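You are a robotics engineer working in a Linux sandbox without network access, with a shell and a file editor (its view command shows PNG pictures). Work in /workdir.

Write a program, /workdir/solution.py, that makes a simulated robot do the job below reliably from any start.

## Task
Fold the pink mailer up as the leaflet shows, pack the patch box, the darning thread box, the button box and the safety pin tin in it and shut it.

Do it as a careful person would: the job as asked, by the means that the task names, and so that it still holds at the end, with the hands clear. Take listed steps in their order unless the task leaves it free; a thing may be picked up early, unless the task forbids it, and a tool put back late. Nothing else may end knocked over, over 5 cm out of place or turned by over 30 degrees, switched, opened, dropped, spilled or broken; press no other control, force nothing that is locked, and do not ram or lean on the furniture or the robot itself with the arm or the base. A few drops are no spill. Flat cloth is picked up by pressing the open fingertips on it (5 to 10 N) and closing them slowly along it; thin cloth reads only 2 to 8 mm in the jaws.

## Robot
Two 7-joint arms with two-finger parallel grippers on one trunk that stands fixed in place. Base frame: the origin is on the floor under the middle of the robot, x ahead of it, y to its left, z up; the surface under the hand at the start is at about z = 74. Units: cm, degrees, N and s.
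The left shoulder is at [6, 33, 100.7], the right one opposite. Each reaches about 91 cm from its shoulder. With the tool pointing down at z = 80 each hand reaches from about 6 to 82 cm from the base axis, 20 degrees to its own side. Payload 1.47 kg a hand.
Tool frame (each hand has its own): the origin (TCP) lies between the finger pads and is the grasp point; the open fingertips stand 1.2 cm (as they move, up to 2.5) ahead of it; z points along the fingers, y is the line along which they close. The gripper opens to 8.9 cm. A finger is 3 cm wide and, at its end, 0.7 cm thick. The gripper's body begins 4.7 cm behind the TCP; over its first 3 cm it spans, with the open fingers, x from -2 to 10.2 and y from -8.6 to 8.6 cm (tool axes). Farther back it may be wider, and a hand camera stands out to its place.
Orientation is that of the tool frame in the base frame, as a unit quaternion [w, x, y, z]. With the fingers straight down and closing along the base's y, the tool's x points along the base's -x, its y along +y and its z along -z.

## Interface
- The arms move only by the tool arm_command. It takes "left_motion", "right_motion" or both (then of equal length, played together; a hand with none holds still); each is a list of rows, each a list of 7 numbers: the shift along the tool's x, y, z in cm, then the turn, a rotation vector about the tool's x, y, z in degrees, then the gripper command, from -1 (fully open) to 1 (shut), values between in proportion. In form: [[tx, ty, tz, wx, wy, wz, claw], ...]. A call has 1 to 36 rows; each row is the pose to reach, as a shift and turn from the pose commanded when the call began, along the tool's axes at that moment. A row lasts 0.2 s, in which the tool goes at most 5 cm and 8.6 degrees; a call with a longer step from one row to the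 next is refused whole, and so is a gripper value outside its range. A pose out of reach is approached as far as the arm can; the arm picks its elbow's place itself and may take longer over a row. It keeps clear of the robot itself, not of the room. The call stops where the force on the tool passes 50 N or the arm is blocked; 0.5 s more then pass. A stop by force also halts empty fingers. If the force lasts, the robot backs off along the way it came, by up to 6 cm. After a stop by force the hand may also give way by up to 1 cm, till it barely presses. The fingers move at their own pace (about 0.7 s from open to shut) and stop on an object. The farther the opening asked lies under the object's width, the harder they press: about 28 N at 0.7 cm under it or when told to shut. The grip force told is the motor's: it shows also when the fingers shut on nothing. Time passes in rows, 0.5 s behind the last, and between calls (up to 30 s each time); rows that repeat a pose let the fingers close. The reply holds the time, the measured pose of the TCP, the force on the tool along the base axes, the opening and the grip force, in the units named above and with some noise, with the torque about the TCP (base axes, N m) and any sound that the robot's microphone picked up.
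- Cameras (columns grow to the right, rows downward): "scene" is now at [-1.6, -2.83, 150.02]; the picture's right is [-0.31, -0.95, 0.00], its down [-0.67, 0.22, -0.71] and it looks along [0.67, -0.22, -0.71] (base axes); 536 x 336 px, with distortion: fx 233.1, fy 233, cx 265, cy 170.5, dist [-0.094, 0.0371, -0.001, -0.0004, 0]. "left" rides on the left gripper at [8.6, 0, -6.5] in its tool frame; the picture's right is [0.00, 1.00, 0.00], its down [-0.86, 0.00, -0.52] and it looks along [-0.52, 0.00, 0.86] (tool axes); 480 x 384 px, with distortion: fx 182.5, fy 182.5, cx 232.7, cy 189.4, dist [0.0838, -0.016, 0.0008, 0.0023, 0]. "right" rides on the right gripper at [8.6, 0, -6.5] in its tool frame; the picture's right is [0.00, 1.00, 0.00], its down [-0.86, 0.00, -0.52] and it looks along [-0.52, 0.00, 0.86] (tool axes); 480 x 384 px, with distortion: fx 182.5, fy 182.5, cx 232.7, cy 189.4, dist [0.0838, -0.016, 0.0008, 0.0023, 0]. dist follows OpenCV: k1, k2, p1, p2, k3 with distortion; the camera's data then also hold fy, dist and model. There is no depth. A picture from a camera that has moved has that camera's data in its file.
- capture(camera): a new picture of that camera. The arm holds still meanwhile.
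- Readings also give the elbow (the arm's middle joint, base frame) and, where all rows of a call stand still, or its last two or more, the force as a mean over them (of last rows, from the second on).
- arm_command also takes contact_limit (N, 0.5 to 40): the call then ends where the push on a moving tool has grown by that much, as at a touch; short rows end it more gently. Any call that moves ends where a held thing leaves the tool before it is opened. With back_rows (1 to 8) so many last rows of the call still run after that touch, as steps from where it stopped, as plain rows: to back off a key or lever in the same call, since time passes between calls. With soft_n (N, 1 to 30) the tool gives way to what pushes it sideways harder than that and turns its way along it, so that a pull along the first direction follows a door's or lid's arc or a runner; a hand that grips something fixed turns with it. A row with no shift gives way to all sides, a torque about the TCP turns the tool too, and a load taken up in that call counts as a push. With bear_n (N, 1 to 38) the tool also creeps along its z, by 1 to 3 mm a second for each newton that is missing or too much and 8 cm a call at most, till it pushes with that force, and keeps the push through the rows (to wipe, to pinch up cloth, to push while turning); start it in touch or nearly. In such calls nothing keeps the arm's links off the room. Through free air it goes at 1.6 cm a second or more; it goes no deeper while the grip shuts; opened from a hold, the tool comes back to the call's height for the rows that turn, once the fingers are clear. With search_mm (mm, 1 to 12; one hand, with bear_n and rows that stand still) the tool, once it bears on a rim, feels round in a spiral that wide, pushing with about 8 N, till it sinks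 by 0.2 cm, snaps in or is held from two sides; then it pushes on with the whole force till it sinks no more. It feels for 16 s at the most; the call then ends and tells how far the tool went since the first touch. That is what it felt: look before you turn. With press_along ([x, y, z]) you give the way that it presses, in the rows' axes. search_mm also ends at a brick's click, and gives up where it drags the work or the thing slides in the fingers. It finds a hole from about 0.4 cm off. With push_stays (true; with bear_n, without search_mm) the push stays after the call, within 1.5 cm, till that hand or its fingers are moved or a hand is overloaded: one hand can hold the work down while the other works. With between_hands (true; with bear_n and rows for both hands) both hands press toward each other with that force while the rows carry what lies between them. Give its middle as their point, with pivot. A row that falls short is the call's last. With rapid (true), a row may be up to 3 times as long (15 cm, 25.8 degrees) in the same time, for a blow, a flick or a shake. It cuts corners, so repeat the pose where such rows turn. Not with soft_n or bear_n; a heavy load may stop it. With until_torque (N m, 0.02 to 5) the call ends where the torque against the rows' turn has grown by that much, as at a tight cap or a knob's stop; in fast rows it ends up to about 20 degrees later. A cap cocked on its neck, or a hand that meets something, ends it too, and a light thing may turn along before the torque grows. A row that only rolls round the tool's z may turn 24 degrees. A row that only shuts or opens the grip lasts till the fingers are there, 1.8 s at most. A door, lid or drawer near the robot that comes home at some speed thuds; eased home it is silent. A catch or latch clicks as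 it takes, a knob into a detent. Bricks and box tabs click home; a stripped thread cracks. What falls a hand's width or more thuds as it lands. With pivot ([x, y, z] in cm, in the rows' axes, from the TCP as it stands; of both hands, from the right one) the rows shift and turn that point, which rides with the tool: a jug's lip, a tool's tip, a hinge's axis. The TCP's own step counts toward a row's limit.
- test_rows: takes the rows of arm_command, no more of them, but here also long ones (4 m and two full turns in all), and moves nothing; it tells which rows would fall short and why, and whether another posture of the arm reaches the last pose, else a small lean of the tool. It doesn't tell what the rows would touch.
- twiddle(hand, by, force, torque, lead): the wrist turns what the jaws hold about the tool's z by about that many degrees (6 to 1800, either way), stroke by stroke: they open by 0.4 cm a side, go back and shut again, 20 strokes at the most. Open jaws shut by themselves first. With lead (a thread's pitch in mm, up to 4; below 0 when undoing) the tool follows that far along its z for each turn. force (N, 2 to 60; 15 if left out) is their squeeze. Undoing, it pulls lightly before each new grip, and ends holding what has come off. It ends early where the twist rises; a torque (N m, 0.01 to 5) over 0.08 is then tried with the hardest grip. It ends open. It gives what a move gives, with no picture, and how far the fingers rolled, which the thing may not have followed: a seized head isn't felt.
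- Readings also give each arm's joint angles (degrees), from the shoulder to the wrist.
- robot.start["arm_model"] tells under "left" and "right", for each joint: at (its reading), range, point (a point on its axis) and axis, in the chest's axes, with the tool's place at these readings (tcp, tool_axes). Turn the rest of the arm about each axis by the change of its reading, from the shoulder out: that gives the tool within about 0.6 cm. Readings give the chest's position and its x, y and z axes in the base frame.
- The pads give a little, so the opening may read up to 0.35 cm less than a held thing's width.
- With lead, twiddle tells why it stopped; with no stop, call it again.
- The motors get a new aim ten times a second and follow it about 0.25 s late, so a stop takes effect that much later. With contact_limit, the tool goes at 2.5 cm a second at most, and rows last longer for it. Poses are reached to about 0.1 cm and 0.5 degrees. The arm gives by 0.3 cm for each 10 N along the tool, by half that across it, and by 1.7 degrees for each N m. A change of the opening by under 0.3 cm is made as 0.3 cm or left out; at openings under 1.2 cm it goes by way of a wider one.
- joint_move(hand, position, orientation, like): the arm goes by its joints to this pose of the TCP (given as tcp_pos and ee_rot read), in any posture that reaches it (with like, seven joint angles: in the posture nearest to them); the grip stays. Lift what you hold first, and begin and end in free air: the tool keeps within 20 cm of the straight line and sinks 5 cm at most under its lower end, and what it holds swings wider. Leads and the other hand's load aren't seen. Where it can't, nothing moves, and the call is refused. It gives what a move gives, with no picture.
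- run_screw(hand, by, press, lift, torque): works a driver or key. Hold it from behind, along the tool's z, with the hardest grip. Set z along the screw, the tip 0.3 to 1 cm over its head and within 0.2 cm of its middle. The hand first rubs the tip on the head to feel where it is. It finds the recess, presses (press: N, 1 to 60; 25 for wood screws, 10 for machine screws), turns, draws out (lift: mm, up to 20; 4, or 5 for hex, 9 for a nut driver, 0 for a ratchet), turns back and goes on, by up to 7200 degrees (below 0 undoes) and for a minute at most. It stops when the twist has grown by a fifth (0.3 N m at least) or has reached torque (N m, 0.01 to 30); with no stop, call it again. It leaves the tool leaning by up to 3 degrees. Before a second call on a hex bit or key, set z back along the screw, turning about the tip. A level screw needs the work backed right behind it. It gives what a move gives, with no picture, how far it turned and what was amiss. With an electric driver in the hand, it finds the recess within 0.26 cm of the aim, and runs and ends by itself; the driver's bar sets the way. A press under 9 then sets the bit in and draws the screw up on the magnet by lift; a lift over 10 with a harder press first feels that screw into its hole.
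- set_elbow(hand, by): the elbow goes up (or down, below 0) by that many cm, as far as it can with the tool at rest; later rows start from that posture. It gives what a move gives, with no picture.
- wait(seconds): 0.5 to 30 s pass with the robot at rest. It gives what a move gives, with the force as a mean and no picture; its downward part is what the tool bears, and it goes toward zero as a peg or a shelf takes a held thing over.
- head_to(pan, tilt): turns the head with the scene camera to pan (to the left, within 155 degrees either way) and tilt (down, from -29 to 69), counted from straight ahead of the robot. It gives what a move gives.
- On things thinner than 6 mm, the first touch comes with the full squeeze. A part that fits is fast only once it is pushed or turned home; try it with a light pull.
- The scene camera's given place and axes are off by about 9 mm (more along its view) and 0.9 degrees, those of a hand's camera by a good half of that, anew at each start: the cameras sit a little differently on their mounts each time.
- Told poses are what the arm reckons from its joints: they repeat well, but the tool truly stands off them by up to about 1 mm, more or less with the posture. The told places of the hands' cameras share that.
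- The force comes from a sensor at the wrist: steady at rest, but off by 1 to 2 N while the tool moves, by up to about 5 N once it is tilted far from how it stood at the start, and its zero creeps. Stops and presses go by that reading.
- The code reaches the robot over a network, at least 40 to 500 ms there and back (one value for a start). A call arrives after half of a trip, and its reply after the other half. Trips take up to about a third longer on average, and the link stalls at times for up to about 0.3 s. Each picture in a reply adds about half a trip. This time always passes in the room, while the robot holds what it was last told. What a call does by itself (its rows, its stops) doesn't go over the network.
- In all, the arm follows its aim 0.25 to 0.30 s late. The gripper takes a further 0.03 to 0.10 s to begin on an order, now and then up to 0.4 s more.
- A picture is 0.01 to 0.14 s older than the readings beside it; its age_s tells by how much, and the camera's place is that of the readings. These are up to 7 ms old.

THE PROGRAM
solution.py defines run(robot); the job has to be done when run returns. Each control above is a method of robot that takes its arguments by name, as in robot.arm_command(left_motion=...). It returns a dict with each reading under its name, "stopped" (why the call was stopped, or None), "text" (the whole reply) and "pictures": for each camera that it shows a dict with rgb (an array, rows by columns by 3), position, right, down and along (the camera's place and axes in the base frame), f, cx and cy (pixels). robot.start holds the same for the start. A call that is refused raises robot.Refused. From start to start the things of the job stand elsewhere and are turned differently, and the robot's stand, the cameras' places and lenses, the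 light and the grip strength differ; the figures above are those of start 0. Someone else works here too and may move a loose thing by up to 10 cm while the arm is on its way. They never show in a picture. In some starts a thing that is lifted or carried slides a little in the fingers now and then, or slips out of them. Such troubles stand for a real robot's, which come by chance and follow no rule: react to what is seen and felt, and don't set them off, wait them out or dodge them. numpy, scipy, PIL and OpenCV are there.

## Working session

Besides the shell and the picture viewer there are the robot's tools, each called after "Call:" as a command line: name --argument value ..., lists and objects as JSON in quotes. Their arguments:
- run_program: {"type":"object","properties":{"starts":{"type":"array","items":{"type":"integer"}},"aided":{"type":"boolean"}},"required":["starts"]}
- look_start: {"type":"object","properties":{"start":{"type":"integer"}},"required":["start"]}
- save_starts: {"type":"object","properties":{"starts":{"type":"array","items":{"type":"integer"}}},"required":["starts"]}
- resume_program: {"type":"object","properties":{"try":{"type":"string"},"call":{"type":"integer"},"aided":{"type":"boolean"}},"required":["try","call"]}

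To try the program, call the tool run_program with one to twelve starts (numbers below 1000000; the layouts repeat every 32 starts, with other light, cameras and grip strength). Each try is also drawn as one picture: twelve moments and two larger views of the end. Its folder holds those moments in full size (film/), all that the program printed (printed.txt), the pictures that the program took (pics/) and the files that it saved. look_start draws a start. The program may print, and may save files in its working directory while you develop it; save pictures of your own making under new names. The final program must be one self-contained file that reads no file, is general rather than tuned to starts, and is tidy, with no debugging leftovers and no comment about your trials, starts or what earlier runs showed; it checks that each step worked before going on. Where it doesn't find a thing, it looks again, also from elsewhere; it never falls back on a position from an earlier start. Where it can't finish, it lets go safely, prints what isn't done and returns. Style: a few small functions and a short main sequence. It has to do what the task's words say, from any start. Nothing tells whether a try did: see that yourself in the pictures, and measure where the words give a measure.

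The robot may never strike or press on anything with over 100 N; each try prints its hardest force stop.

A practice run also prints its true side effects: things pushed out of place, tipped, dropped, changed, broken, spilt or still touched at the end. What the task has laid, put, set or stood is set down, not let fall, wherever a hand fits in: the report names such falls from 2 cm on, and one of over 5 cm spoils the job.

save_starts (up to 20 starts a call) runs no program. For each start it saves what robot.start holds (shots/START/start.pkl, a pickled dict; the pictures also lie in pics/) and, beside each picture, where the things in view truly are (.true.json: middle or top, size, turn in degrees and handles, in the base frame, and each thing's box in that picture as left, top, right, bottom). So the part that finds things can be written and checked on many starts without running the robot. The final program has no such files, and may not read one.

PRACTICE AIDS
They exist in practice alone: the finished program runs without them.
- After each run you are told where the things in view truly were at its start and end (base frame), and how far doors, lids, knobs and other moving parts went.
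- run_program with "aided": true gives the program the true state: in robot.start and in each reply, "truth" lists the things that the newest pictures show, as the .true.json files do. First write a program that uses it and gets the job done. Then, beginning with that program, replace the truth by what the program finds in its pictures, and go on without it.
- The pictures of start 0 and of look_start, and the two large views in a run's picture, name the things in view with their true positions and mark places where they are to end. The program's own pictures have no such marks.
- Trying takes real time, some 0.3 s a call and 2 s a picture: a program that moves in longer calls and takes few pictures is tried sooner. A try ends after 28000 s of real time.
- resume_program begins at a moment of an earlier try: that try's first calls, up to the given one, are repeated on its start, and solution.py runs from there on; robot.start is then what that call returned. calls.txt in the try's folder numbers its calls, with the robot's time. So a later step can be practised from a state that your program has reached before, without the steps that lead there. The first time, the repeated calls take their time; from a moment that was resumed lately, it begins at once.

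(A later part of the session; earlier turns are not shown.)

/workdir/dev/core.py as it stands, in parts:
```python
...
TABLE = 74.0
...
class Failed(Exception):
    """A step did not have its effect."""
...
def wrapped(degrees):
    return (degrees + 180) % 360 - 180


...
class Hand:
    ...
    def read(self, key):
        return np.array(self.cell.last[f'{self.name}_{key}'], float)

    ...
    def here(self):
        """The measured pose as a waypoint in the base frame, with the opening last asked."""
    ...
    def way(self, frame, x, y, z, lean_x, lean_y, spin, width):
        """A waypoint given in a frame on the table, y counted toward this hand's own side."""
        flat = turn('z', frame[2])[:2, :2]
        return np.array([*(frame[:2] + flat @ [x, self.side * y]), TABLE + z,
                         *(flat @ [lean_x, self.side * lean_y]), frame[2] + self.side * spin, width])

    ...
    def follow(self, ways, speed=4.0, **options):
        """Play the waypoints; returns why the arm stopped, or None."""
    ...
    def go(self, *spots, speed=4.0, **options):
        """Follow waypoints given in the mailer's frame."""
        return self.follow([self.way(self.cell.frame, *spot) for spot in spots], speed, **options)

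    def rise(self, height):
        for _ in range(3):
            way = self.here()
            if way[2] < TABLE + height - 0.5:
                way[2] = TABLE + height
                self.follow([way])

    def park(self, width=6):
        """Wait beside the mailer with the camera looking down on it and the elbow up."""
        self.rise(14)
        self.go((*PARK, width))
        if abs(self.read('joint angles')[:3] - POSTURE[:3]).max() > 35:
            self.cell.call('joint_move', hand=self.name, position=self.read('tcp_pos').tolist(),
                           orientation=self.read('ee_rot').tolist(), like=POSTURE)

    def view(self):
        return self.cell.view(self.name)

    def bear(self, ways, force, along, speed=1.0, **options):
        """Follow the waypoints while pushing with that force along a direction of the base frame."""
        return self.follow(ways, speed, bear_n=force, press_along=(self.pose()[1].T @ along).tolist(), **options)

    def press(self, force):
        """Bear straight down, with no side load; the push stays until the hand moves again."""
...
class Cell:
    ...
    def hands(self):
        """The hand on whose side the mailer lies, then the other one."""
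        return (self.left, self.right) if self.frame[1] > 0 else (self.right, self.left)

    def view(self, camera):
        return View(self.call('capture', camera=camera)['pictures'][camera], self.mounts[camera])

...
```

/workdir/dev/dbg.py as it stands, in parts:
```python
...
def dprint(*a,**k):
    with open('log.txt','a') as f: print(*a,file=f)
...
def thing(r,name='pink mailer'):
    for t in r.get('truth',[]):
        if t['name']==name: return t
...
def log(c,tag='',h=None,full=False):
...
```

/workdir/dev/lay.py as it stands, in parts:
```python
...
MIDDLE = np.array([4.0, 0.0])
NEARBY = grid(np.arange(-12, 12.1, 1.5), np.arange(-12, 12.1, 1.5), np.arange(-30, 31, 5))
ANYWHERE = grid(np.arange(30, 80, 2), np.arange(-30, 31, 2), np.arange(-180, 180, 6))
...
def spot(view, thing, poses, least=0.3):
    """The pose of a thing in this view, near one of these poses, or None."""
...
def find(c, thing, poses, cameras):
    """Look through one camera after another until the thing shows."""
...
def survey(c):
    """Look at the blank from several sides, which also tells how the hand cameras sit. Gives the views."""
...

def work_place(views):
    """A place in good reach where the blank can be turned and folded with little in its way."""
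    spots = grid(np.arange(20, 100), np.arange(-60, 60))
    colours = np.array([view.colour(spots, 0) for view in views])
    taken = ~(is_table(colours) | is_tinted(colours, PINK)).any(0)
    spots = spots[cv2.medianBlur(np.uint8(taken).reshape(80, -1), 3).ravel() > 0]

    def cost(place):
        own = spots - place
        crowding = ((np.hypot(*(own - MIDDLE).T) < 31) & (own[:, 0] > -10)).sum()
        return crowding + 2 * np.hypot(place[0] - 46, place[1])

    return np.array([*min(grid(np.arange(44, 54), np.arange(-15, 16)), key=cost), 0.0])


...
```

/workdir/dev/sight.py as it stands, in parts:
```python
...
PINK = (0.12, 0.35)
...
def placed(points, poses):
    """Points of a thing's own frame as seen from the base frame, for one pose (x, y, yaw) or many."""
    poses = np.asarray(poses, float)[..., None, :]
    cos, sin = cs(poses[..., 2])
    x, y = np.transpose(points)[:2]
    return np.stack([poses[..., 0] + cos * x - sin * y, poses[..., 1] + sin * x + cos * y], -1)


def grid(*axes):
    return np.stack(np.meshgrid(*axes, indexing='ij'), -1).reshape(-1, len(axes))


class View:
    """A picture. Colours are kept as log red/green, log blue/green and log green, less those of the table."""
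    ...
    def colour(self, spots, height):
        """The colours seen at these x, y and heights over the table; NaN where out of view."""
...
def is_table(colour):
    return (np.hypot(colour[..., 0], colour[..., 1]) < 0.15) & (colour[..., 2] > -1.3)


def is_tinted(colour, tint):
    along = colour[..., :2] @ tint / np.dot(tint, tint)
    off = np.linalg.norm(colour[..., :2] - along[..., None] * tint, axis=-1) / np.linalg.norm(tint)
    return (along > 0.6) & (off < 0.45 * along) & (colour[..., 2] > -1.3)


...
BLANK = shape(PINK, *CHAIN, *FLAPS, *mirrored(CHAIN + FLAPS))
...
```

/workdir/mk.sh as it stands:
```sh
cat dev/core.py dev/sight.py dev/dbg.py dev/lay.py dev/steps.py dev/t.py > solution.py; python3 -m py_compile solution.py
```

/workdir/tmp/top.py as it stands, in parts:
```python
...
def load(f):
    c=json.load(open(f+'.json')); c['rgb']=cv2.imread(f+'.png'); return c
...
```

Call:
run_program --starts '[12,26]' --aided true

```text
start 12: the program crashed; ended at 207 s after 95 calls; force stops 0; side effects: none; picture: runs/049_start12/film.png
truly, at the start (base frame, cm): pink mailer middle [70.4, -1.2, 74.1], turned 93.0 degrees; patch box middle [67.2, 38.4, 74.8], turned -88.0 degrees; pink mailer inside top [70.0, -1.3, 74.3], turned 93.0 degrees; darning thread box middle [52.9, -35.5, 74.8], turned -124.0 degrees; button box middle [54.8, 32.5, 74.8], turned -89.0 degrees; safety pin tin middle [67.4, -32.1, 74.8], turned -156.0 degrees; pink mailer right lid wing middle [52.0, 8.7, 74.1], turned to 0.0 degrees (shut 90.0, open 0.0); pink mailer left lid wing middle [53.3, -13.3, 74.1], turned to 0.0 degrees (shut 90.0, open 0.0); pink mailer tuck flap middle [44.1, -2.8, 74.1], turned to -0.0 degrees (shut 90.0, open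 0.0); pink mailer right back ear middle [60.9, 9.5, 74.1], turned to 0.0 degrees (shut 90.0, open 0.0); pink mailer lid middle [52.5, -2.3, 74.1], turned to -0.0 degrees (shut 90.0, open 0.0); pink mailer left back ear middle [62.2, -13.0, 74.1], turned to 0.0 degrees (shut 90.0, open 0.0); pink mailer back wall middle [61.4, -1.8, 74.1], turned to -0.0 degrees (shut 90.0, open 0.0); pink mailer left inner wall middle [71.6, -22.7, 74.1], turned to 0.0 degrees (shut 90.0, open 0.0); pink mailer left wall top middle [71.4, -18.6, 74.1], turned to 0.0 degrees (shut 90.0, open 0.0); pink mailer right wall top middle [69.3, 16.1, 74.1], turned to 0.0 degrees (shut 90.0, open 0.0)
truly, at the end (base frame, cm): pink mailer middle [57.4, -0.4, 74.2], turned 100.0 degrees; pink mailer inside top [57.0, -0.5, 74.3], turned 100.0 degrees; darning thread box middle [52.9, -35.5, 74.8], turned -124.0 degrees; button box middle [54.8, 32.5, 74.8], turned -89.0 degrees; safety pin tin middle [67.4, -32.1, 74.8], turned -156.0 degrees; pink mailer right inner wall middle [53.7, 20.7, 74.2], turned to -0.0 degrees (shut 90.0, open 0.0); pink mailer right wall top middle [54.4, 16.7, 74.2], turned to 0.0 degrees (shut 90.0, open 0.0); pink mailer right back ear middle [46.8, 9.2, 74.2], turned to 0.5 degrees (shut 90.0, open 0.0); pink mailer right outer wall middle [55.2, 12.6, 74.2], turned to 0.0 degrees (shut 90.0, open 0.0); pink mailer right lid wing middle [38.1, 7.4, 74.2], turned to 0.3 degrees (shut 90.0, open 0.0); pink mailer left lid wing middle [41.9, -14.3, 74.2], turned to 0.3 degrees (shut 90.0, open 0.0); pink mailer left back ear middle [50.6, -13.1, 74.2], turned to 0.5 degrees (shut 90.0, open 0.0); pink mailer lid middle [39.8, -3.5, 74.2], turned to -0.0 degrees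 (shut 90.0, open 0.0); pink mailer back wall middle [48.5, -2.0, 74.2], turned to 0.0 degrees (shut 90.0, open 0.0); pink mailer right front ear middle [64.2, 12.2, 74.2], turned to 0.2 degrees (shut 90.0, open 0.0); pink mailer left outer wall middle [59.7, -13.4, 74.2], turned to 0.0 degrees (shut 90.0, open 0.0)
truly, parts that move: pink mailer right lid wing turns from 90 (shut) to 0 (open) degrees: 0 at the start, 0 to 0.4 on the way, 0.3 at the end; pink mailer left lid wing turns from 90 (shut) to 0 (open) degrees: 0 at the start, 0 to 0.3 on the way, 0.3 at the end; pink mailer tuck flap turns from 90 (shut) to 0 (open) degrees: -0 at the start, -0 to -0 on the way, -0 at the end; pink mailer right back ear turns from 90 (shut) to 0 (open) degrees: 0 at the start, 0 to 0.5 on the way, 0.5 at the end; pink mailer lid turns from 90 (shut) to 0 (open) degrees: -0 at the start, -0 to -0 on the way, -0 at the end; pink mailer left back ear turns from 90 (shut) to 0 (open) degrees: 0 at the start, 0 to 0.6 on the way, 0.5 at the end; pink mailer back wall turns from 90 (shut) to 0 (open) degrees: -0 at the start, -0 to -0 on the way, 0 at the end; pink mailer left inner wall turns from 90 (shut) to 0 (open) degrees: 0 at the start, 0 to 0 on the way, 0 at the end
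Traceback (most recent call last):
  File "solution.py", line 778, in run
    lay_square(c,blank,goal); log(c,'square')
    ~~~~~~~~~~^^^^^^^^^^^^^^
  File "solution.py", line 530, in lay_square
    raise Failed('the blank does not come to lie square')
<run_path>.Failed: the blank does not come to lie square

start 26: the program crashed; ended at 167 s after 95 calls; force stops 0; side effects: none; picture: runs/049_start26/film.png
truly, at the start (base frame, cm): pink mailer middle [51.8, 16.8, 74.1], turned -148.0 degrees; patch box middle [54.8, 40.2, 74.8], turned -117.0 degrees; pink mailer inside top [52.0, 16.4, 74.3], turned -148.0 degrees; darning thread box middle [46.1, -29.1, 74.8], turned 55.0 degrees; button box middle [41.2, 49.2, 74.8], turned -132.0 degrees; safety pin tin middle [57.7, -25.0, 74.8], turned -22.0 degrees; pink mailer right lid wing middle [51.8, -4.1, 74.1], turned to 0.0 degrees (shut 90.0, open 0.0); pink mailer right back ear middle [46.9, 3.3, 74.1], turned to 0.0 degrees (shut 90.0, open 0.0); pink mailer right inner wall middle [33.6, 5.4, 74.1], turned to 0.0 degrees (shut 90.0, open 0.0); pink mailer right wall top middle [37.1, 7.6, 74.1], turned to 0.0 degrees (shut 90.0, open 0.0); pink mailer lid middle [61.2, 1.6, 74.1], turned to -0.0 degrees (shut 90.0, open 0.0); pink mailer tuck flap middle [65.7, -5.6, 74.1], turned to -0.0 degrees (shut 90.0, open 0.0); pink mailer right outer wall middle [40.6, 9.8, 74.1], turned to -0.0 degrees (shut 90.0, open 0.0); pink mailer right front ear middle [37.6, 18.3, 74.1], turned to -0.0 degrees (shut 90.0, open 0.0); pink mailer back wall middle [56.6, 9.1, 74.1], turned to -0.0 degrees (shut 90.0, open 0.0); pink mailer front wall middle [47.1, 24.4, 74.1], turned to 0.0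 degrees (shut 90.0, open 0.0)
truly, at the end (base frame, cm): pink mailer middle [44.8, 9.2, 74.2], turned -133.0 degrees; patch box middle [54.8, 40.2, 74.8], turned -117.0 degrees; pink mailer inside top [45.1, 8.9, 74.3], turned -133.0 degrees; darning thread box middle [46.1, -29.1, 74.8], turned 55.0 degrees; button box middle [41.2, 49.2, 74.8], turned -132.0 degrees; safety pin tin middle [57.7, -25.0, 74.8], turned -22.0 degrees; pink mailer right lid wing middle [50.3, -11.0, 74.2], turned to 0.3 degrees (shut 90.0, open 0.0); pink mailer right back ear middle [43.6, -5.1, 74.2], turned to 0.5 degrees (shut 90.0, open 0.0); pink mailer right wall top middle [33.0, -3.6, 74.2], turned to -0.0 degrees (shut 90.0, open 0.0); pink mailer right outer wall middle [35.8, -0.5, 74.2], turned to 0.0 degrees (shut 90.0, open 0.0); pink mailer right inner wall middle [30.2, -6.6, 74.2], turned to 0.0 degrees (shut 90.0, open 0.0); pink mailer lid middle [57.9, -3.0, 74.1], turned to -0.0 degrees (shut 90.0, open 0.0); pink mailer back wall middle [51.4, 3.0, 74.1], turned to 0.0 degrees (shut 90.0, open 0.0); pink mailer front wall middle [38.2, 15.3, 74.2], turned to 0.1 degrees (shut 90.0, open 0.0); pink mailer tuck flap middle [64.1, -8.8, 74.2], turned to 0.0 degrees (shut 90.0, open 0.0); pink mailer left front ear middle [46.0, 23.4, 74.2], turned to 0.0 degrees (shut 90.0, open 0.0)
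truly, parts that move: pink mailer right lid wing turns from 90 (shut) to 0 (open) degrees: 0 at the start, 0 to 0.4 on the way, 0.3 at the end; pink mailer right back ear turns from 90 (shut) to 0 (open) degrees: 0 at the start, 0 to 0.5 on the way, 0.5 at the end; pink mailer right inner wall turns from 90 (shut) to 0 (open) degrees: 0 at the start, 0 to 0 on the way, 0 at the end; pink mailer right wall top turns from 90 (shut) to 0 (open) degrees: 0 at the start, -0.1 to 0 on the way, -0 at the end; pink mailer lid turns from 90 (shut) to 0 (open) degrees: -0 at the start, -0 to -0 on the way, -0 at the end; pink mailer tuck flap turns from 90 (shut) to 0 (open) degrees: -0 at the start, -0 to -0 on the way, 0 at the end; pink mailer right outer wall turns from 90 (shut) to 0 (open) degrees: -0 at the start, -0 to 0.1 on the way, 0 at the end; pink mailer right front ear turns from 90 (shut) to 0 (open) degrees: -0 at the start, -0 to 0.3 on the way, 0.3 at the end
Traceback (most recent call last):
  File "solution.py", line 778, in run
    lay_square(c,blank,goal); log(c,'square')
    ~~~~~~~~~~^^^^^^^^^^^^^^
  File "solution.py", line 530, in lay_square
    raise Failed('the blank does not come to lie square')
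<run_path>.Failed: the blank does not come to lie square
```

```bash
cd /workdir; cut -c1-260 runs/049_start12/log.txt | head -34; echo; cut -c1-260 runs/049_start26/log.txt | head -24
```

```text
  see#1 pink [  71.9   -2.2 -176.8] err[ 1.54 -1.02  0.16] share 0.41
  see#22 pink [  70.8   -0.7 -176.5] err[0.4  0.48 0.47] share 0.55
mounts {'left': array([-0.1,  0.2,  1. ,  0.4,  0.7, -0.7]), 'right': array([ 0.3,  0. ,  0.7, -0.2, -0.4, -0.1]), 'scene': array([0., 0., 0., 0., 0., 0.])} [np.float64(0.78), np.float64(0.73), np.float64(0.7), np.float64(0.45), np.float64(0.8), np.float64(0.8
  see#22 pink [  70.3   -1.1 -176.5] err[-0.12  0.15  0.48] share 0.78
  see#22 pink [  70.3   -1.  -176.3] err[-0.12  0.16  0.71] share 0.73
  see#22 pink [  70.3   -1.  -176.4] err[-0.11  0.15  0.6 ] share 0.70
  see#22 pink [  70.2   -1.1 -176.3] err[-0.19  0.09  0.71] share 0.45
  see#22 pink [  70.2   -1.1 -176.3] err[-0.16  0.13  0.65] share 0.80
  see#22 pink [  70.2   -1.1 -176.4] err[-0.16  0.1   0.58] share 0.84
  see#22 pink [  70.2   -1.1 -176.4] err[-0.17  0.08  0.62] share 0.75
  see#22 pink [  70.3   -1.1 -176.3] err[-0.07  0.14  0.72] share 0.52
goal [49. -1.  0.]
survey#22 L[-10.   24.9  18. ] F[ 0.1  0.3 -0.4] R[-10.  -24.9  18. ] F[-0.2 -0.3  0.2]  dM[  15.4    1.2 -177. ] tilt0
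[array([ 49.3, -17.6, -53.9, 138. ,  19.2,  55.4, -74.4]), array([ 20.7, -10.8, -19.9, 137.7,  31.9,  56.5, -77.8])]
  see#26 pink [  70.3   -1.  -176.3] err[-0.1   0.21  0.67] share 0.28
  see#27 pink [  71.8   -1.7 -176.6] err[ 1.38 -0.46  0.43] share 0.35
drag  #28 R[-2.2  1.6 -1.2] F[-0.6  1.3  9.6]  dM[   6.8    1.9 -175. ] tilt0 tip-base0.0,tip-fW0.0,finger-table0.1,finger-base0.0,finger-fW0.0
  see#32 pink [  61.8   -0.3 -174.4] err[0.09 0.17 0.64] share 0.66
  see#36 pink [  61.8   -0.3 -174.2] err[-0.03  0.23  0.75] share 0.34
drag  #37 R[-2.1  1.7 -1.3] F[-1.7  0.5 11.1]  dM[   4.2    1.9 -174. ] tilt0 tip-base0.0,tip-fW0.1,finger-table0.0,finger-base0.0,finger-fW0.0
  see#41 pink [  59.1   -0.4 -173.7] err[-0.09  0.08  0.31] share 0.70
  see#45 pink [  59.1   -0.3 -173.7] err[-0.08  0.18  0.34] share 0.34
drag  #46 R[-2.2  1.4 -1.1] F[-1.1  0.  10.1]  dM[   3.1    1.9 -173. ] tilt0 tip-base0.0,tip-fW0.0,finger-table0.2,finger-base0.0,finger-fW0.0
  see#50 pink [  57.9   -0.4 -172.5] err[-0.23  0.12  0.52] share 0.65
  see#54 pink [  58.1   -0.3 -172.5] err[-0.01  0.15  0.49] share 0.34
drag  #55 R[-2.1  1.6 -1.3] F[-2.7  0.5 10.7]  dM[   2.8    1.9 -172. ] tilt0 tip-base0.1,tip-fW0.1,finger-table-0.0,finger-base0.0,finger-fW0.0
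  see#59 pink [  57.7   -0.4 -171.8] err[-0.1   0.12  0.25] share 0.65
  see#63 pink [  57.8   -0.3 -171.9] err[-0.07  0.18  0.11] share 0.34
drag  #64 R[-2.1  1.7 -1.3] F[-1.3  1.3 10.3]  dM[   2.7    1.9 -172. ] tilt0 tip-base0.1,tip-fW0.1,finger-table-0.0,finger-base0.0,finger-fW0.0
  see#68 pink [  57.6   -0.4 -171.4] err[-0.11  0.06  0.59] share 0.65
  see#72 pink [  57.7   -0.3 -171.4] err[-0.01  0.22  0.65] share 0.34
drag  #73 R[-2.1  1.7 -1.3] F[-2.3  1.3 10.4]  dM[   2.6    2.  -171. ] tilt0 tip-base0.0,tip-fW0.1,finger-table0.0,finger-base0.0,finger-fW0.0
  see#77 pink [  57.5   -0.4 -170.9] err[-0.12  0.08  0.1 ] share 0.65
  see#81 pink [  57.6   -0.3 -170.9] err[-0.02  0.23  0.1 ] share 0.34

  see#1 pink [ 52.2  16.4 -57.6] err[ 0.44 -0.43  0.4 ] share 0.94
  see#23 pink [ 51.8  17.  -58.1] err[ 0.02  0.19 -0.15] share 0.88
mounts {'left': array([-0.2, -0.3,  0.1, -0.1,  0.3,  0.1]), 'right': array([-0.4,  0.1,  0.8, -0.5, -0.3,  0.6]), 'scene': array([0., 0., 0., 0., 0., 0.])} [np.float64(0.87), np.float64(0.88), np.float64(0.85), np.float64(0.59), np.float64(0.78), np.float64(0
  see#23 pink [ 51.7  16.8 -58.2] err[-0.13 -0.02 -0.24] share 0.87
  see#23 pink [ 51.7  16.8 -58.2] err[-0.05 -0.02 -0.23] share 0.88
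  see#23 pink [ 51.7  16.7 -58.2] err[-0.11 -0.05 -0.17] share 0.85
  see#23 pink [ 51.8  16.8 -58.2] err[-0.03  0.03 -0.23] share 0.59
  see#23 pink [ 51.7  16.8 -58.2] err[-0.1  -0.03 -0.23] share 0.78
  see#23 pink [ 51.6  16.8 -58.2] err[-0.15 -0.05 -0.2 ] share 0.88
  see#23 pink [ 51.7  16.7 -58.2] err[-0.07 -0.05 -0.18] share 0.93
  see#23 pink [ 51.7  16.7 -58.2] err[-0.11 -0.07 -0.18] share 0.51
goal [44.  6.  0.]
survey#23 L[-10.   24.9  18. ] F[ 0.3 -0.4  0.1] R[-10.  -25.   17.9] F[0.1 0.2 0. ]  dM[ -2.6   3.8 -58. ] tilt0
[array([ 42.9, -11.7, -63.2, 131.1,  19. ,  65.7, -88.4]), array([ 24. ,  -8.9,  -7.4, 138. ,  38.4,  48.5, -68.5])]
  see#27 pink [ 51.6  16.7 -58.1] err[-0.17 -0.13 -0.12] share 0.41
drag  #28 L[-6.3 -6.9  0. ] F[ 1.2  1.  10.6]  dM[ -6.7  -0.7 -53. ] tilt0 tip-base0.0,tip-fW0.0,tip-RfE0.0
  see#32 pink [ 47.5  12.3 -53.4] err[-0.14 -0.   -0.37] share 0.76
  see#36 pink [ 47.5  12.3 -53.4] err[-0.11 -0.03 -0.44] share 0.43
drag  #37 L[-6.5 -6.9  0. ] F[ 1.2  0.6 10.9]  dM[ -8.3  -2.3 -50. ] tilt0 tip-base0.0,tip-fW0.0,tip-RfE0.0
  see#41 pink [ 45.8  10.7 -49.9] err[-0.16 -0.    0.05] share 0.75
  see#45 pink [ 45.9  10.6 -50. ] err[-0.17 -0.06 -0.03] share 0.40
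drag  #46 L[-6.4 -6.9 -0. ] F[ 1.   0.5 10.8]  dM[ -8.7  -3.2 -49. ] tilt0 tip-base0.0,tip-fW0.0,tip-RfE0.0
  see#50 pink [ 45.4   9.8 -48.7] err[-0.19  0.04  0.27] share 0.74
  see#54 pink [ 45.5   9.8 -48.8] err[-0.09 -0.01  0.23] share 0.39
```

```bash
cd /workdir; grep -l "bear_n=12\|bear_n=10\|bear(" dev/e*.py dev/s1.py | head; grep -n -B3 -A6 "drag" dev/e*.py | cut -c1-220 | head -50; python3 - <<'E'
import numpy as np
T=[eval(l) for l in open('runs/049_start12/trace.txt')]
for t in T[22:31]: print(t[0],t[1],np.round(t[2][1][0],1),np.round(t[2][1][1]).astype(int))
E
sed -n 23,31p runs/049_start12/calls.txt
```

```text
dev/e7.py
dev/s1.py
dev/e7.py-4-    b.go(right=([45,-45,105],DOWN))
dev/e7.py-5-    b.go(left=(M+[0,0,6],R),claw=-1); b.go(left=(M+[0,0,1.5],R),v=.5); press(b,'left',14); log(b,'press',['left'])
dev/e7.py-6-    p=b.cmd['left'][0]
dev/e7.py:7:    for i in range(1,5): b.go(left=(p+[-3.2*i,0,0],R),v=.8,bear_n=12); log(b,'drag',['left']); p[2]=b.pose('left')[0][2]; b.cmd['left']=(b.pose('left')[0],R)
dev/e7.py-8-    b.go(left=(p+[-12,0,3],R));b.go(left=(p+[-12,0,15],R))
dev/e7.py-9-    M,Q=mframe(b.last)
dev/e7.py-10-    H=M+Q@[-5.13,0,.15]
dev/e7.py-11-    def pt(a,w=.3,r=5.6,y=8.5,yaw=-78):
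dev/e7.py-12-        z=np.array([np.cos(np.radians(yaw)),np.sin(np.radians(yaw)),0]); x=np.array([z[1],-z[0],0])*SG; Rl=np.stack([x,np.cross(z,x),z],1)
dev/e7.py-13-        F=Q@rot('y',a); R=F@Rl
23 arm_command [ 6.620e+01 -1.300e+00  7.520e+01  1.000e-01 -3.000e-01 -4.322e+02
  8.900e+00] [ 52  65 -44  64  44  67  81]
24 arm_command [ 6.630e+01 -1.300e+00  7.440e+01 -0.000e+00 -3.000e-01 -4.322e+02
  8.900e+00] [ 52  66 -44  63  44  66  81]
25 arm_command [  66.2   -1.3   74.4   -0.5   -0.5 -432.2    8.9] [ 52  66 -44  65  44  65  80]
26 capture [  66.2   -1.3   74.4   -0.5   -0.5 -432.2    8.9] [ 52  66 -44  65  44  65  80]
27 capture [  66.2   -1.3   74.4   -0.5   -0.5 -432.2    8.9] [ 52  66 -44  65  44  65  80]
28 arm_command [  52.8   -0.9   72.8   -0.4   -0.3 -256.4    8.9] [ 42  37  -8 105   8  38 -75]
29 arm_command [ 5.270e+01 -1.100e+00  8.740e+01  0.000e+00 -2.000e-01 -2.562e+02
  8.900e+00] [ 42  23  -9 101   4  56 -72]
30 arm_command [ 5.280e+01 -1.100e+00  8.790e+01  0.000e+00 -2.000e-01 -2.562e+02
  8.900e+00] [ 42  23  -9 100   4  57 -72]
31 arm_command [  45.   -11.   100.     0.3  -29.7 -269.7    8.9] [ 31 -13 -14 129  30  58 -88]
23 51.1 s arm_command
24 52.7 s arm_command
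25 54.0 s arm_command
26 54.1 s capture
27 54.2 s capture
28 61.9 s arm_command
29 63.5 s arm_command
30 64.5 s arm_command
31 66.4 s arm_command
```

```bash
cd /workdir; cat > dev/t.py <<'E'
def st(c,tag,h):
    m=thing(c.last); dprint(tag,h.here(),h.read('width'),h.read('contact_force'),h.read('torque'),m['centre'],m['yaw'])
def run(robot):
    c=Cell(robot); h=c.right; c.opening={'left':8.9,'right':8.9}
    for force,speed,spin,w,lean,d in ((12,.8,270,8.9,0,(-5,0)),(5,.8,270,8.9,0,(-5,0)),(5,2.5,270,8.9,0,(5,0)),(5,.8,270,8.9,0,(0,5)),(5,.8,270,2,0,(0,-5)),(5,.8,270,4,30,(-5,0)),(12,.8,270,4,30,(5,0)),(3,1.5,270,8.9,0,(-5,0))):
        m=thing(c.last); at=[m['centre'][0],m['centre'][1],0]
        h.follow([h.way(at,0,0,z,0,lean,spin,w) for z in (6,1.2+lean/50)]); h.press(force); st(c,f'F{force} v{speed} w{w} l{lean} {d}\n ',h)
        h.bear([h.here()+[*d,0,0,0,0,0]],force,[0,0,-1],speed=speed); st(c,' ',h); h.rise(6)
    for force,X,Y,spin in ((5,0,0,270),(5,0,17,270),(5,5.3,13.2,360),(12,5.3,13.2,360),(5,-9,9,270)):
        m=thing(c.last); f=np.array([*m['centre'][:2],m['yaw']+90]); at=[*placed([(X,Y)],f)[0],wrapped(2*f[2])/2]
        h.follow([h.way(at,0,0,z,0,0,spin,8.9) for z in (6,1.2)]); h.press(force); st(c,f'turn F{force} {X},{Y}\n ',h)
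        h.bear([h.here()+[0,0,0,0,0,20,0]],force,[0,0,-1]); st(c,' ',h); h.rise(6)
E
sh mk.sh
```

```text
(no output)
```

Call:
resume_program --try "049_start12" --call 22 --aided true

```text
start 12: the program ran to its end; ended at 159 s after 72 calls; force stops 0; side effects: none; picture: runs/050_start12/film.png
truly, at the start (base frame, cm): pink mailer middle [70.4, -1.2, 74.1], turned 93.0 degrees; patch box middle [67.2, 38.4, 74.8], turned -88.0 degrees; pink mailer inside top [70.0, -1.3, 74.3], turned 93.0 degrees; darning thread box middle [52.9, -35.5, 74.8], turned -124.0 degrees; button box middle [54.8, 32.5, 74.8], turned -89.0 degrees; safety pin tin middle [67.4, -32.1, 74.8], turned -156.0 degrees; pink mailer right lid wing middle [52.0, 8.7, 74.1], turned to 0.0 degrees (shut 90.0, open 0.0); pink mailer left lid wing middle [53.3, -13.3, 74.1], turned to 0.0 degrees (shut 90.0, open 0.0); pink mailer tuck flap middle [44.1, -2.8, 74.1], turned to -0.0 degrees (shut 90.0, open 0.0); pink mailer right back ear middle [60.9, 9.5, 74.1], turned to 0.0 degrees (shut 90.0, open 0.0); pink mailer lid middle [52.5, -2.3, 74.1], turned to -0.0 degrees (shut 90.0, open 0.0); pink mailer left back ear middle [62.2, -13.0, 74.1], turned to 0.0 degrees (shut 90.0, open 0.0); pink mailer back wall middle [61.4, -1.8, 74.1], turned to -0.0 degrees (shut 90.0, open 0.0); pink mailer left inner wall middle [71.6, -22.7, 74.1], turned to 0.0 degrees (shut 90.0, open 0.0); pink mailer left wall top middle [71.4, -18.6, 74.1], turned to 0.0 degrees (shut 90.0, open 0.0); pink mailer right wall top middle [69.3, 16.1, 74.1], turned to 0.0 degrees (shut 90.0, open 0.0)
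truly, at the end (base frame, cm): pink mailer middle [62.4, -1.8, 74.2], turned 110.0 degrees; patch box middle [67.2, 38.4, 74.8], turned -88.0 degrees; pink mailer inside top [62.0, -2.0, 74.3], turned 110.0 degrees; button box middle [54.8, 32.5, 74.8], turned -89.0 degrees; safety pin tin middle [67.4, -32.1, 74.8], turned -156.0 degrees; pink mailer left front ear middle [74.6, -9.3, 74.2], turned to 0.1 degrees (shut 90.0, open 0.0); pink mailer front wall middle [70.8, 1.3, 74.2], turned to -0.0 degrees (shut 90.0, open 0.0); pink mailer left outer wall middle [67.0, -14.2, 74.2], turned to 0.0 degrees (shut 90.0, open 0.0); pink mailer left wall top middle [68.4, -18.1, 74.2], turned to -0.2 degrees (shut 90.0, open 0.0); pink mailer left inner wall middle [69.8, -21.9, 74.2], turned to 0.4 degrees (shut 90.0, open 0.0); pink mailer left back ear middle [58.0, -15.5, 74.2], turned to 0.1 degrees (shut 90.0, open 0.0); pink mailer back wall middle [53.9, -4.9, 74.2], turned to 0.0 degrees (shut 90.0, open 0.0); pink mailer right front ear middle [66.8, 11.8, 74.2], turned to 0.2 degrees (shut 90.0, open 0.0); pink mailer right inner wall middle [54.9, 18.3, 74.2], turned to 0.0 degrees (shut 90.0, open 0.0); pink mailer right wall top middle [56.3, 14.5, 74.2], turned to -0.0 degrees (shut 90.0, open 0.0); pink mailer right outer wall middle [57.8, 10.6, 74.2], turned to 0.0 degrees (shut 90.0, open 0.0)
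truly, parts that move: pink mailer right lid wing turns from 90 (shut) to 0 (open) degrees: 0 at the start, 0 to 0.1 on the way, 0.1 at the end; pink mailer left lid wing turns from 90 (shut) to 0 (open) degrees: 0 at the start, 0 to 0.1 on the way, 0.1 at the end; pink mailer tuck flap turns from 90 (shut) to 0 (open) degrees: -0 at the start, -0 to -0 on the way, -0 at the end; pink mailer right back ear turns from 90 (shut) to 0 (open) degrees: 0 at the start, 0 to 0.2 on the way, 0.2 at the end; pink mailer lid turns from 90 (shut) to 0 (open) degrees: -0 at the start, -0 to -0 on the way, -0 at the end; pink mailer left back ear turns from 90 (shut) to 0 (open) degrees: 0 at the start, 0 to 0.1 on the way, 0.1 at the end; pink mailer back wall turns from 90 (shut) to 0 (open) degrees: -0 at the start, -0 to -0 on the way, 0 at the end; pink mailer left inner wall turns from 90 (shut) to 0 (open) degrees: 0 at the start, -0.1 to 0.4 on the way, 0.4 at the end
```

```bash
cd /workdir; cut -c1-200 runs/050*/log.txt
```

```text
F12 v0.8 w8.9 l0 (-5, 0)
  [  70.3   -1.2   74.4   -0.6   -0.4 -270.2    8.9] 8.91 [ 1.8  1.8 10.5] [-0.1  0.  -0.1] [70.4, -1.2, 74.1] 93.0
  [  65.8   -1.3   74.3   -1.5   -0.4 -270.2    8.9] 9.04 [ 5.2  0.4 12.1] [-0.1 -0.4  0.1] [67.5, -1.4, 74.1] 93.0
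F5 v0.8 w8.9 l0 (-5, 0)
  [  67.3   -1.4   74.5   -0.3   -0.2 -270.2    8.9] 8.87 [-0.7 -0.9  5.4] [-0.1  0.1  0. ] [67.2, -1.4, 74.1] 93.0
  [  62.5   -1.4   74.4   -0.7   -0.2 -270.1    8.9] 8.98 [ 2.2 -0.6  6.1] [-0.  -0.1  0. ] [64.9, -1.4, 74.1] 92.0
F5 v2.5 w8.9 l0 (5, 0)
  [  64.8   -1.4   74.5   -0.2   -0.1 -270.     8.9] 8.91 [-0.7 -0.2  6. ] [-0.1  0.  -0. ] [64.8, -1.5, 74.1] 92.0
  [  69.7   -1.5   74.4    0.2   -0.1 -269.8    8.9] 8.98 [-2.3  0.1  4.9] [-0.1  0.1  0. ] [66.5, -1.4, 74.1] 92.0
F5 v0.8 w8.9 l0 (0, 5)
  [  66.5   -1.4   74.4   -0.2   -0.1 -270.     8.9] 8.91 [0.6 0.6 4.6] [-0.  -0.1 -0. ] [66.5, -1.4, 74.1] 92.0
  [  66.5    3.5   74.5   -0.    -0.  -270.1    8.9] 8.91 [ 0.7 -1.1  4.1] [ 0.  -0.1 -0. ] [66.5, 1.4, 74.1] 93.0
F5 v0.8 w2 l0 (0, -5)
  [  66.5    1.4   74.5   -0.5   -0.2 -270.     2. ] 1.97 [1.4 0.7 4.4] [-0.1  0.   0. ] [66.5, 1.4, 74.1] 93.0
  [  66.4   -3.6   74.5   -0.2   -0.2 -269.9    2. ] 1.97 [-0.6  2.6  5.7] [-0.  0. -0.] [66.6, -1.5, 74.1] 92.0
F5 v0.8 w4 l30 (-5, 0)
  [  66.7   -1.5   75.2    0.1  -30.  -269.7    4. ] 4.01 [-0.6 -0.3  5.3] [ 0. -0. -0.] [66.6, -1.5, 74.1] 92.0
  [  61.9   -1.5   75.2   -0.3  -30.  -270.     4. ] 4.05 [ 1.8 -1.   5.8] [-0.  -0.1  0. ] [64.7, -1.5, 74.1] 91.0
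F12 v0.8 w4 l30 (5, 0)
  [  64.7   -1.5   75.2   -0.3  -30.3 -269.7    4. ] 4.05 [ 0.1  0.6 11.2] [ 0.   0.  -0.1] [64.7, -1.5, 74.1] 91.0
  [  69.4   -1.5   75.1    0.2  -30.2 -269.9    4. ] 4.11 [-4.9 -0.7 11.8] [-0.   0.2  0. ] [67.6, -1.3, 74.1] 92.0
F3 v1.5 w8.9 l0 (-5, 0)
  [  67.6   -1.5   74.5   -0.2    0.  -270.2    8.9] 8.87 [-1.1 -0.6  3.9] [-0.   0.1  0. ] [67.6, -1.4, 74.1] 92.0
  [  62.6   -1.4   74.4   -0.3    0.  -270.2    8.9] 8.91 [ 0.5 -0.1  2.9] [-0.  0.  0.] [66.6, -1.3, 74.1] 92.0
turn F5 0,0
  [  66.6   -1.3   74.5   -0.3   -0.  -267.7    8.9] 8.91 [-0.1  0.   5.6] [-0.  0.  0.] [66.6, -1.3, 74.1] 92.0
  [  66.6   -1.3   74.5   -0.1   -0.2 -248.     8.9] 8.91 [-0.3  1.1  4.5] [-0.  -0.  -0.1] [66.7, -1.4, 74.1] 92.0
turn F5 0,17
  [  67.4  -18.4   74.4   -0.1    0.1 -268.1    8.9] 8.91 [-0.8  0.5  6. ] [ 0. -0.  0.] [66.7, -1.4, 74.2] 92.0
  [  67.4  -18.5   74.4   -0.3    0.1 -248.2    8.9] 8.91 [ 0.7 -0.9  5.6] [ 0.   0.1 -0.1] [66.3, -1.4, 74.1] 94.0
turn F5 5.3,13.2
  [  62.   -14.9   74.5   -0.3   -0.1 -355.9    8.9] 8.87 [-1.1 -0.5  5.3] [-0.1 -0.1  0. ] [66.3, -1.4, 74.2] 94.0
  [  62.   -14.8   74.4   -0.1   -0.1 -336.1    8.9] 8.91 [1.3 0.9 5.2] [-0.1  0.  -0.1] [65.8, -1.5, 74.2] 94.0
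turn F12 5.3,13.2
  [  61.6  -15.    74.4   -0.8   -0.1 -355.6    8.9] 8.91 [ 1.7  0.3 11.8] [-0. -0.  0.] [65.9, -1.5, 74.2] 94.0
  [  61.5  -15.    74.3   -0.9   -0.3 -336.7    8.9] 9.01 [ 0.4 -0.1 11.5] [-0.1 -0.  -0.2] [62.8, -0.9, 74.2] 106.0
  !65 right hand out of reach, approached as far as the arm can: row 11 (row 11: the arm is stretched; short by 0.5 cm and 2.0 degrees)
turn F5 -9,9
  [  73.5   -7.4   74.4    0.2    0.3 -256.4    8.9] 8.91 [-0.1 -0.5  5.5] [-0.   0.3  0. ] [62.8, -1.0, 74.1] 106.0
  [  73.6   -7.3   74.5   -0.    -0.3 -236.5    8.9] 8.91 [-0.6  0.6  6.6] [-0.1  0.1 -0.1] [62.4, -1.8, 74.2] 110.0
```

```bash
cd /workdir; python3 - <<'E'
s=open('dev/lay.py').read()
s=s[:s.index('def work_place')]+'''def clear_space(views, blank):
    """The near, far, right and left bounds of the bare table round the blank."""
    spots = grid(np.arange(15, 105), np.arange(-60, 60))
    colours = np.array([view.colour(spots, 0) for view in views])
    taken = ~(is_table(colours) | is_tinted(colours, PINK)).any(0)
    x, y = spots[cv2.medianBlur(np.uint8(taken).reshape(90, -1), 3).ravel() > 0].T
    middle = placed([MIDDLE], blank)[0]
    near = x[(abs(y - middle[1]) < 18) & (x < middle[0] - 10)].max(initial=15) + 0.5
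    far = x[(abs(y - middle[1]) < 18) & (x > middle[0] + 10)].min(initial=105) - 0.5
    beside = y[(x > near + 4) & (x < far - 8)] - middle[1]
    return (near, far, middle[1] + beside[beside < -15].max(initial=-45),
            middle[1] + beside[beside > 15].min(initial=45))


def work_place(space):
    """In good reach, with most of the front wall on the table and room for the hands at both sides."""
    near, far, right, left = space
    room = max((left - right) / 2 - 31, 0)
    return np.array([max(near + 10.5, min(46, far - 34)), np.clip(0, *((left + right) / 2 + [-room, room])), 0])


def pushed(poses, pushes):
    """Where the blank comes to lie; a push is (x, y, way x, way y, length) in the blank's own frame."""
    x, y, way_x, way_y, length = np.moveaxis(pushes, -1, 0)
    lever = (x - MIDDLE[0]) * way_y - y * way_x
    slide = length * SPREAD ** 2 / (SPREAD ** 2 + lever ** 2)
    swing = np.degrees(slide * lever / SPREAD ** 2)
    shift = MIDDLE[0] * (1 - np.exp(1j * np.radians(swing))) + slide * (way_x + 1j * way_y) * np.exp(0.5j * np.radians(swing))
    shift = shift * np.exp(1j * np.radians(poses[..., 2]))
    return poses + np.stack(np.broadcast_arrays(shift.real, shift.imag, swing), -1)


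def best_push(blank, goal, space):
    """The first of the two pushes on its edges that bring the blank nearest to the goal."""
    near, far, right, left = space
    half = np.array([(*edge, length) for edge in PUSH_AT for length in (1, 2, 3.5, 5.5, 8, 11)])
    pushes = np.vstack([half, half * [1, -1, 1, -1, 1]])

    def after(poses):
        ends = pushed(poses[..., None, :], pushes)
        x, y = np.moveaxis(placed(pushes[:, :2] - 4 * pushes[:, 2:4], poses), -1, 0)
        barred = (x < near) | (x > min(far - 9, 80)) | (y < right + 1) | (y > left - 1)
        x, y = np.moveaxis(placed(BLANK.points[::8], ends), -1, 0)
        crowding = np.max([x - far + 2, right - y, y - left, 0 * x], (0, -1))
        miss = np.linalg.norm(placed([MIDDLE], ends) - placed([MIDDLE], goal), axis=-1)[..., 0]
        return ends, miss + 0.2 * abs(wrapped(ends[..., 2] - goal[2])) + 2 * crowding + 100 * barred

    ends, first = after(blank)
    return pushes[(0.4 * first + np.minimum(after(ends)[1].min(1), first)).argmin()]


def lay_square(c, blank, space):
    """Push the blank by its edges until it lies square in front of the robot."""
    goal = work_place(space); dprint('space', space, 'goal', goal)
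    for _ in range(30):
        if abs(goal - blank)[:2].max() < 1.6 and abs(wrapped(blank[2])) < 4:
            c.frame = np.array([*blank[:2], wrapped(blank[2])])
            return
        push = best_push(blank, goal, space)
        poses = pushed(blank, push * [[1, 1, 1, 1, share] for share in (0, 0, 0.33, 0.67, 1, 1)])
        finger = np.array([placed([push[:2] - back * push[2:4]], pose)[0]
                           for back, pose in zip((2.6, 1.5, 1.5, 1.5, 1.5, 2), poses)])
        hand = c.left if finger[:, 1].mean() > goal[1] else c.right
        spins = hand.side * (poses[:, 2] + np.degrees(np.arctan2(push[3], push[2])))
        spins += (spins.mean() - 200) % 180 + 200 - spins.mean()
        path = [hand.way([*place, 0], 0, 0, 0.08, 0, 0, spin, 0) for place, spin in zip(finger, spins)]
        above = np.eye(7)[2]
        hand.follow([path[0] + 12 * above, path[0] + 1.5 * above])
        if not hand.follow(path[:1], 0.5, contact_limit=8) or hand.here()[2] < TABLE + 0.2:
            hand.follow(path[1:], 1); log(c, 'push', hand); dprint('  plan', push, poses[-1])
        hand.rise(12)
        hand.go((-6, 20, 24, 0, 20, 285, 0))
        blank = find(c, BLANK, ANYWHERE, (hand.name, 'scene'))
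    raise Failed('the blank does not come to lie square')
'''
s=s.replace("NEARBY =","""SPREAD = 15
PUSH_AT = [(-12.8, 3, 1, 0), (-12.8, 7.5, 1, 0), (-9.5, 13.7, 0, -1), (9.5, 13.7, 0, -1), (-5.3, 16.2, 1, 0),
           (5.3, 16.2, -1, 0), (-4.7, 23, 1, 0), (4.7, 23, -1, 0), (3, 25.3, 0, -1), (26.3, 7.75, 0, -1), (29.85, 1, -1, 0)]
NEARBY =""")
open('dev/lay.py','w').write(s)
E
cat > tmp/sim.py <<'E'
import pickle,json,time,sys
dprint=log=seen=lambda *a:None
exec(open('dev/core.py').read()+open('dev/sight.py').read()+open('dev/lay.py').read())
np.set_printoptions(precision=1,suppress=True,linewidth=200)
rng=np.random.default_rng(0)
for n in range(32):
    s=pickle.load(open(f'shots/{n}/start.pkl','rb'))
    T={t['name']:t for c in s['pictures'] for t in json.load(open(f'shots/{n}/pics/000_{c}.true.json'))['things']}
    m=T['pink mailer']; b=np.array([*m['centre'][:2],wrapped(m['yaw']+90)])
    sp=np.array(clear_space([View(p,np.zeros(6)) for p in s['pictures'].values()],b)); goal=work_place(sp); b0=b.copy(); worst=-9
    t0=time.time()
    for k in range(30):
        if abs(goal - b)[:2].max() < 1.6 and abs(wrapped(b[2])) < 4: break
        SPREAD=15; p=best_push(b,goal,sp); SPREAD=rng.uniform(12,18); b=pushed(b,p)+rng.normal(0,[.2,.2,.5])*p[4]/4
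        worst=max(worst,placed(BLANK.points,b)[:,0].max()-sp[1])
    print(n,b0,sp,goal,k,b,round(worst,1),round((time.time()-t0)/(k+1),2))
E
python3 tmp/sim.py
```

```text
0 [56.8 -5.   0. ] [ 38.5  95.5 -35.   28. ] [49. -3.  0.] 2 [47.9 -2.1 -0.7] -9 0.02
1 [ 61.7  -2.  145. ] [ 34.5  89.5 -28.   34. ] [46.  3.  0.] 8 [46.7  3.6 -1.8] -9 0.01
2 [46.8  0.   0. ] [ 30.5  83.5 -34.   31. ] [46.  0.  0.] 0 [46.8  0.   0. ] -9 0.0
3 [53.9 -9.6  6. ] [ 34.5  86.5 -47.   18. ] [ 46. -13.   0.] 4 [ 46.  -13.3  -2.2] -6.6 0.01
4 [51.7  6.6 10. ] [ 34.5  90.5 -31.   26. ] [46.  -2.5  0. ] 5 [46.1 -2.5  2.4] -7.4 0.01
5 [46.8 -1.  -5. ] [ 29.5  85.5 -30.   27. ] [46.  -1.5  0. ] 1 [46.1 -1.2 -1.4] -9 0.01
6 [ 51.8 -10.    0. ] [ 33.5  84.5 -38.   16. ] [ 46. -11.   0.] 2 [ 45.5 -10.9   2. ] -6.3 0.01
7 [56.8  2.1  1. ] [ 38.5  92.5 -34.   27. ] [49.  -3.5  0. ] 3 [48.7 -3.9 -2.7] -9 0.01
8 [52.8 -9.2 23. ] [ 33.5  86.5 -37.   26. ] [46. -5.  0.] 3 [45.  -5.1  3.9] -8.9 0.01
9 [51.8 10.   0. ] [ 30.5  89.5 -22.   41. ] [46.  9.  0.] 3 [46.2  8.8  1.6] -9 0.01
10 [ 63.2  -5.9 111. ] [ 38.5  94.5 -28.   34. ] [49.  3.  0.] 7 [49.   3.4 -2.4] -8.7 0.02
11 [51.9 -3.1 -4. ] [ 33.5  92.5 -35.   30. ] [46. -1.  0.] 2 [45.8 -2.  -1. ] -9 0.01
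12 [  70.4   -1.2 -177. ] [ 39.5  89.5 -32.   30. ] [50. -1.  0.] 11 [49.1 -1.2  0.7] -7.0 0.01
13 [  58.9   -7.7 -133. ] [ 34.5  90.5 -39.   19. ] [ 46. -10.   0.] 7 [ 45.6 -10.6  -3.4] -9 0.01
14 [ 54.1  -8.2 -56. ] [ 27.5  82.5 -39.   19. ] [ 46. -10.   0.] 4 [ 46.  -10.   -2.5] -5.9 0.01
15 [56.7  1.1 29. ] [ 38.5  93.5 -34.   23. ] [49.  -5.5  0. ] 2 [50.2 -4.9 -2.6] -9 0.01
16 [ 50.7 -16.  -47. ] [ 28.5  86.5 -41.   19. ] [ 46. -11.   0.] 4 [ 45.5 -10.9   1.2] -9 0.01
17 [51.8 -5.   0. ] [ 32.5  89.5 -33.   31. ] [46.  0.  0.] 3 [46.1 -0.5 -1.6] -9 0.01
18 [ 68.7   1.2 142. ] [ 38.5  94.5 -35.   38. ] [49.  0.  0.] 10 [48.7 -0.1  0.9] -5.2 0.01
19 [46.8  5.   0. ] [ 28.5  88.5 -26.   32. ] [46.  3.  0.] 1 [46.7  3.6 -3.2] -9 0.01
20 [46.8  0.   0. ] [ 28.5  84.5 -31.   28. ] [46.  -1.5  0. ] 0 [46.8  0.   0. ] -9 0.0
21 [ 51.8 -10.    0. ] [ 34.5  92.5 -38.   18. ] [ 46. -10.   0.] 2 [ 46.2 -10.1  -2.4] -9 0.01
22 [51.8 -5.   0. ] [ 35.5  92.5 -38.   22. ] [46. -8.  0.] 3 [45.3 -7.8 -3.5] -9 0.01
23 [56.7  0.3  3. ] [ 37.5  93.5 -28.   27. ] [48.  -0.5  0. ] 2 [46.8 -0.9  0.4] -9 0.01
24 [56.7  3.4 -4. ] [ 38.5  90.5 -25.   34. ] [49.   4.5  0. ] 3 [49.   4.9  0.4] -6.6 0.01
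25 [51.9 -1.5 -6. ] [ 34.5  86.5 -33.   28. ] [46.  -2.5  0. ] 3 [45.7 -2.3 -1.1] -6.9 0.01
26 [ 51.8  16.8 -58. ] [ 29.5  87.5 -24.   36. ] [46.  6.  0.] 4 [45.8  6.8  1.5] -9 0.01
27 [46.8  3.8  0. ] [ 26.5  78.5 -31.   31. ] [44.5  0.   0. ] 2 [44.9 -1.   1. ] -2.0 0.01
28 [ 62.5  -1.  122. ] [ 31.5  81.5 -27.   39. ] [46.  4.  0.] 9 [45.7  3.8  2.9] -2.3 0.01
29 [ 54.5  -5.7 -27. ] [ 34.5  90.5 -34.   35. ] [46.  0.  0.] 4 [46.1 -0.4  0.8] -9 0.01
30 [ 51.9  -4.7 -12. ] [ 29.5  80.5 -38.   27. ] [46. -4.  0.] 3 [45.4 -4.  -2. ] -2.1 0.01
31 [41.8 -5.   0. ] [ 23.5  80.5 -36.   29. ] [46. -2.  0.] 2 [46.1 -2.2 -0.3] -4.2 0.01
```

```bash
cd /workdir; cat > dev/t.py <<'E'
def run(robot):
    c=Cell(robot)
    blank,views=survey(c); log(c,'survey')
    lay_square(c,blank,clear_space(views,blank)); log(c,'square')
    for h in c.hands(): h.park(); dprint(h.read('joint angles'),h.read('elbow')); spot(h.view(),BLANK,c.frame+NEARBY)
E
sed -i "s/dprint('mounts', c.mounts, .*$/dprint('mounts', *c.mounts.values())/" dev/lay.py; sed -i 's/^POSTURE = .*/POSTURE = (20, -10, -10, 138, 35, 50, -70)/' dev/core.py; sh mk.sh
```

```text
(no output)
```

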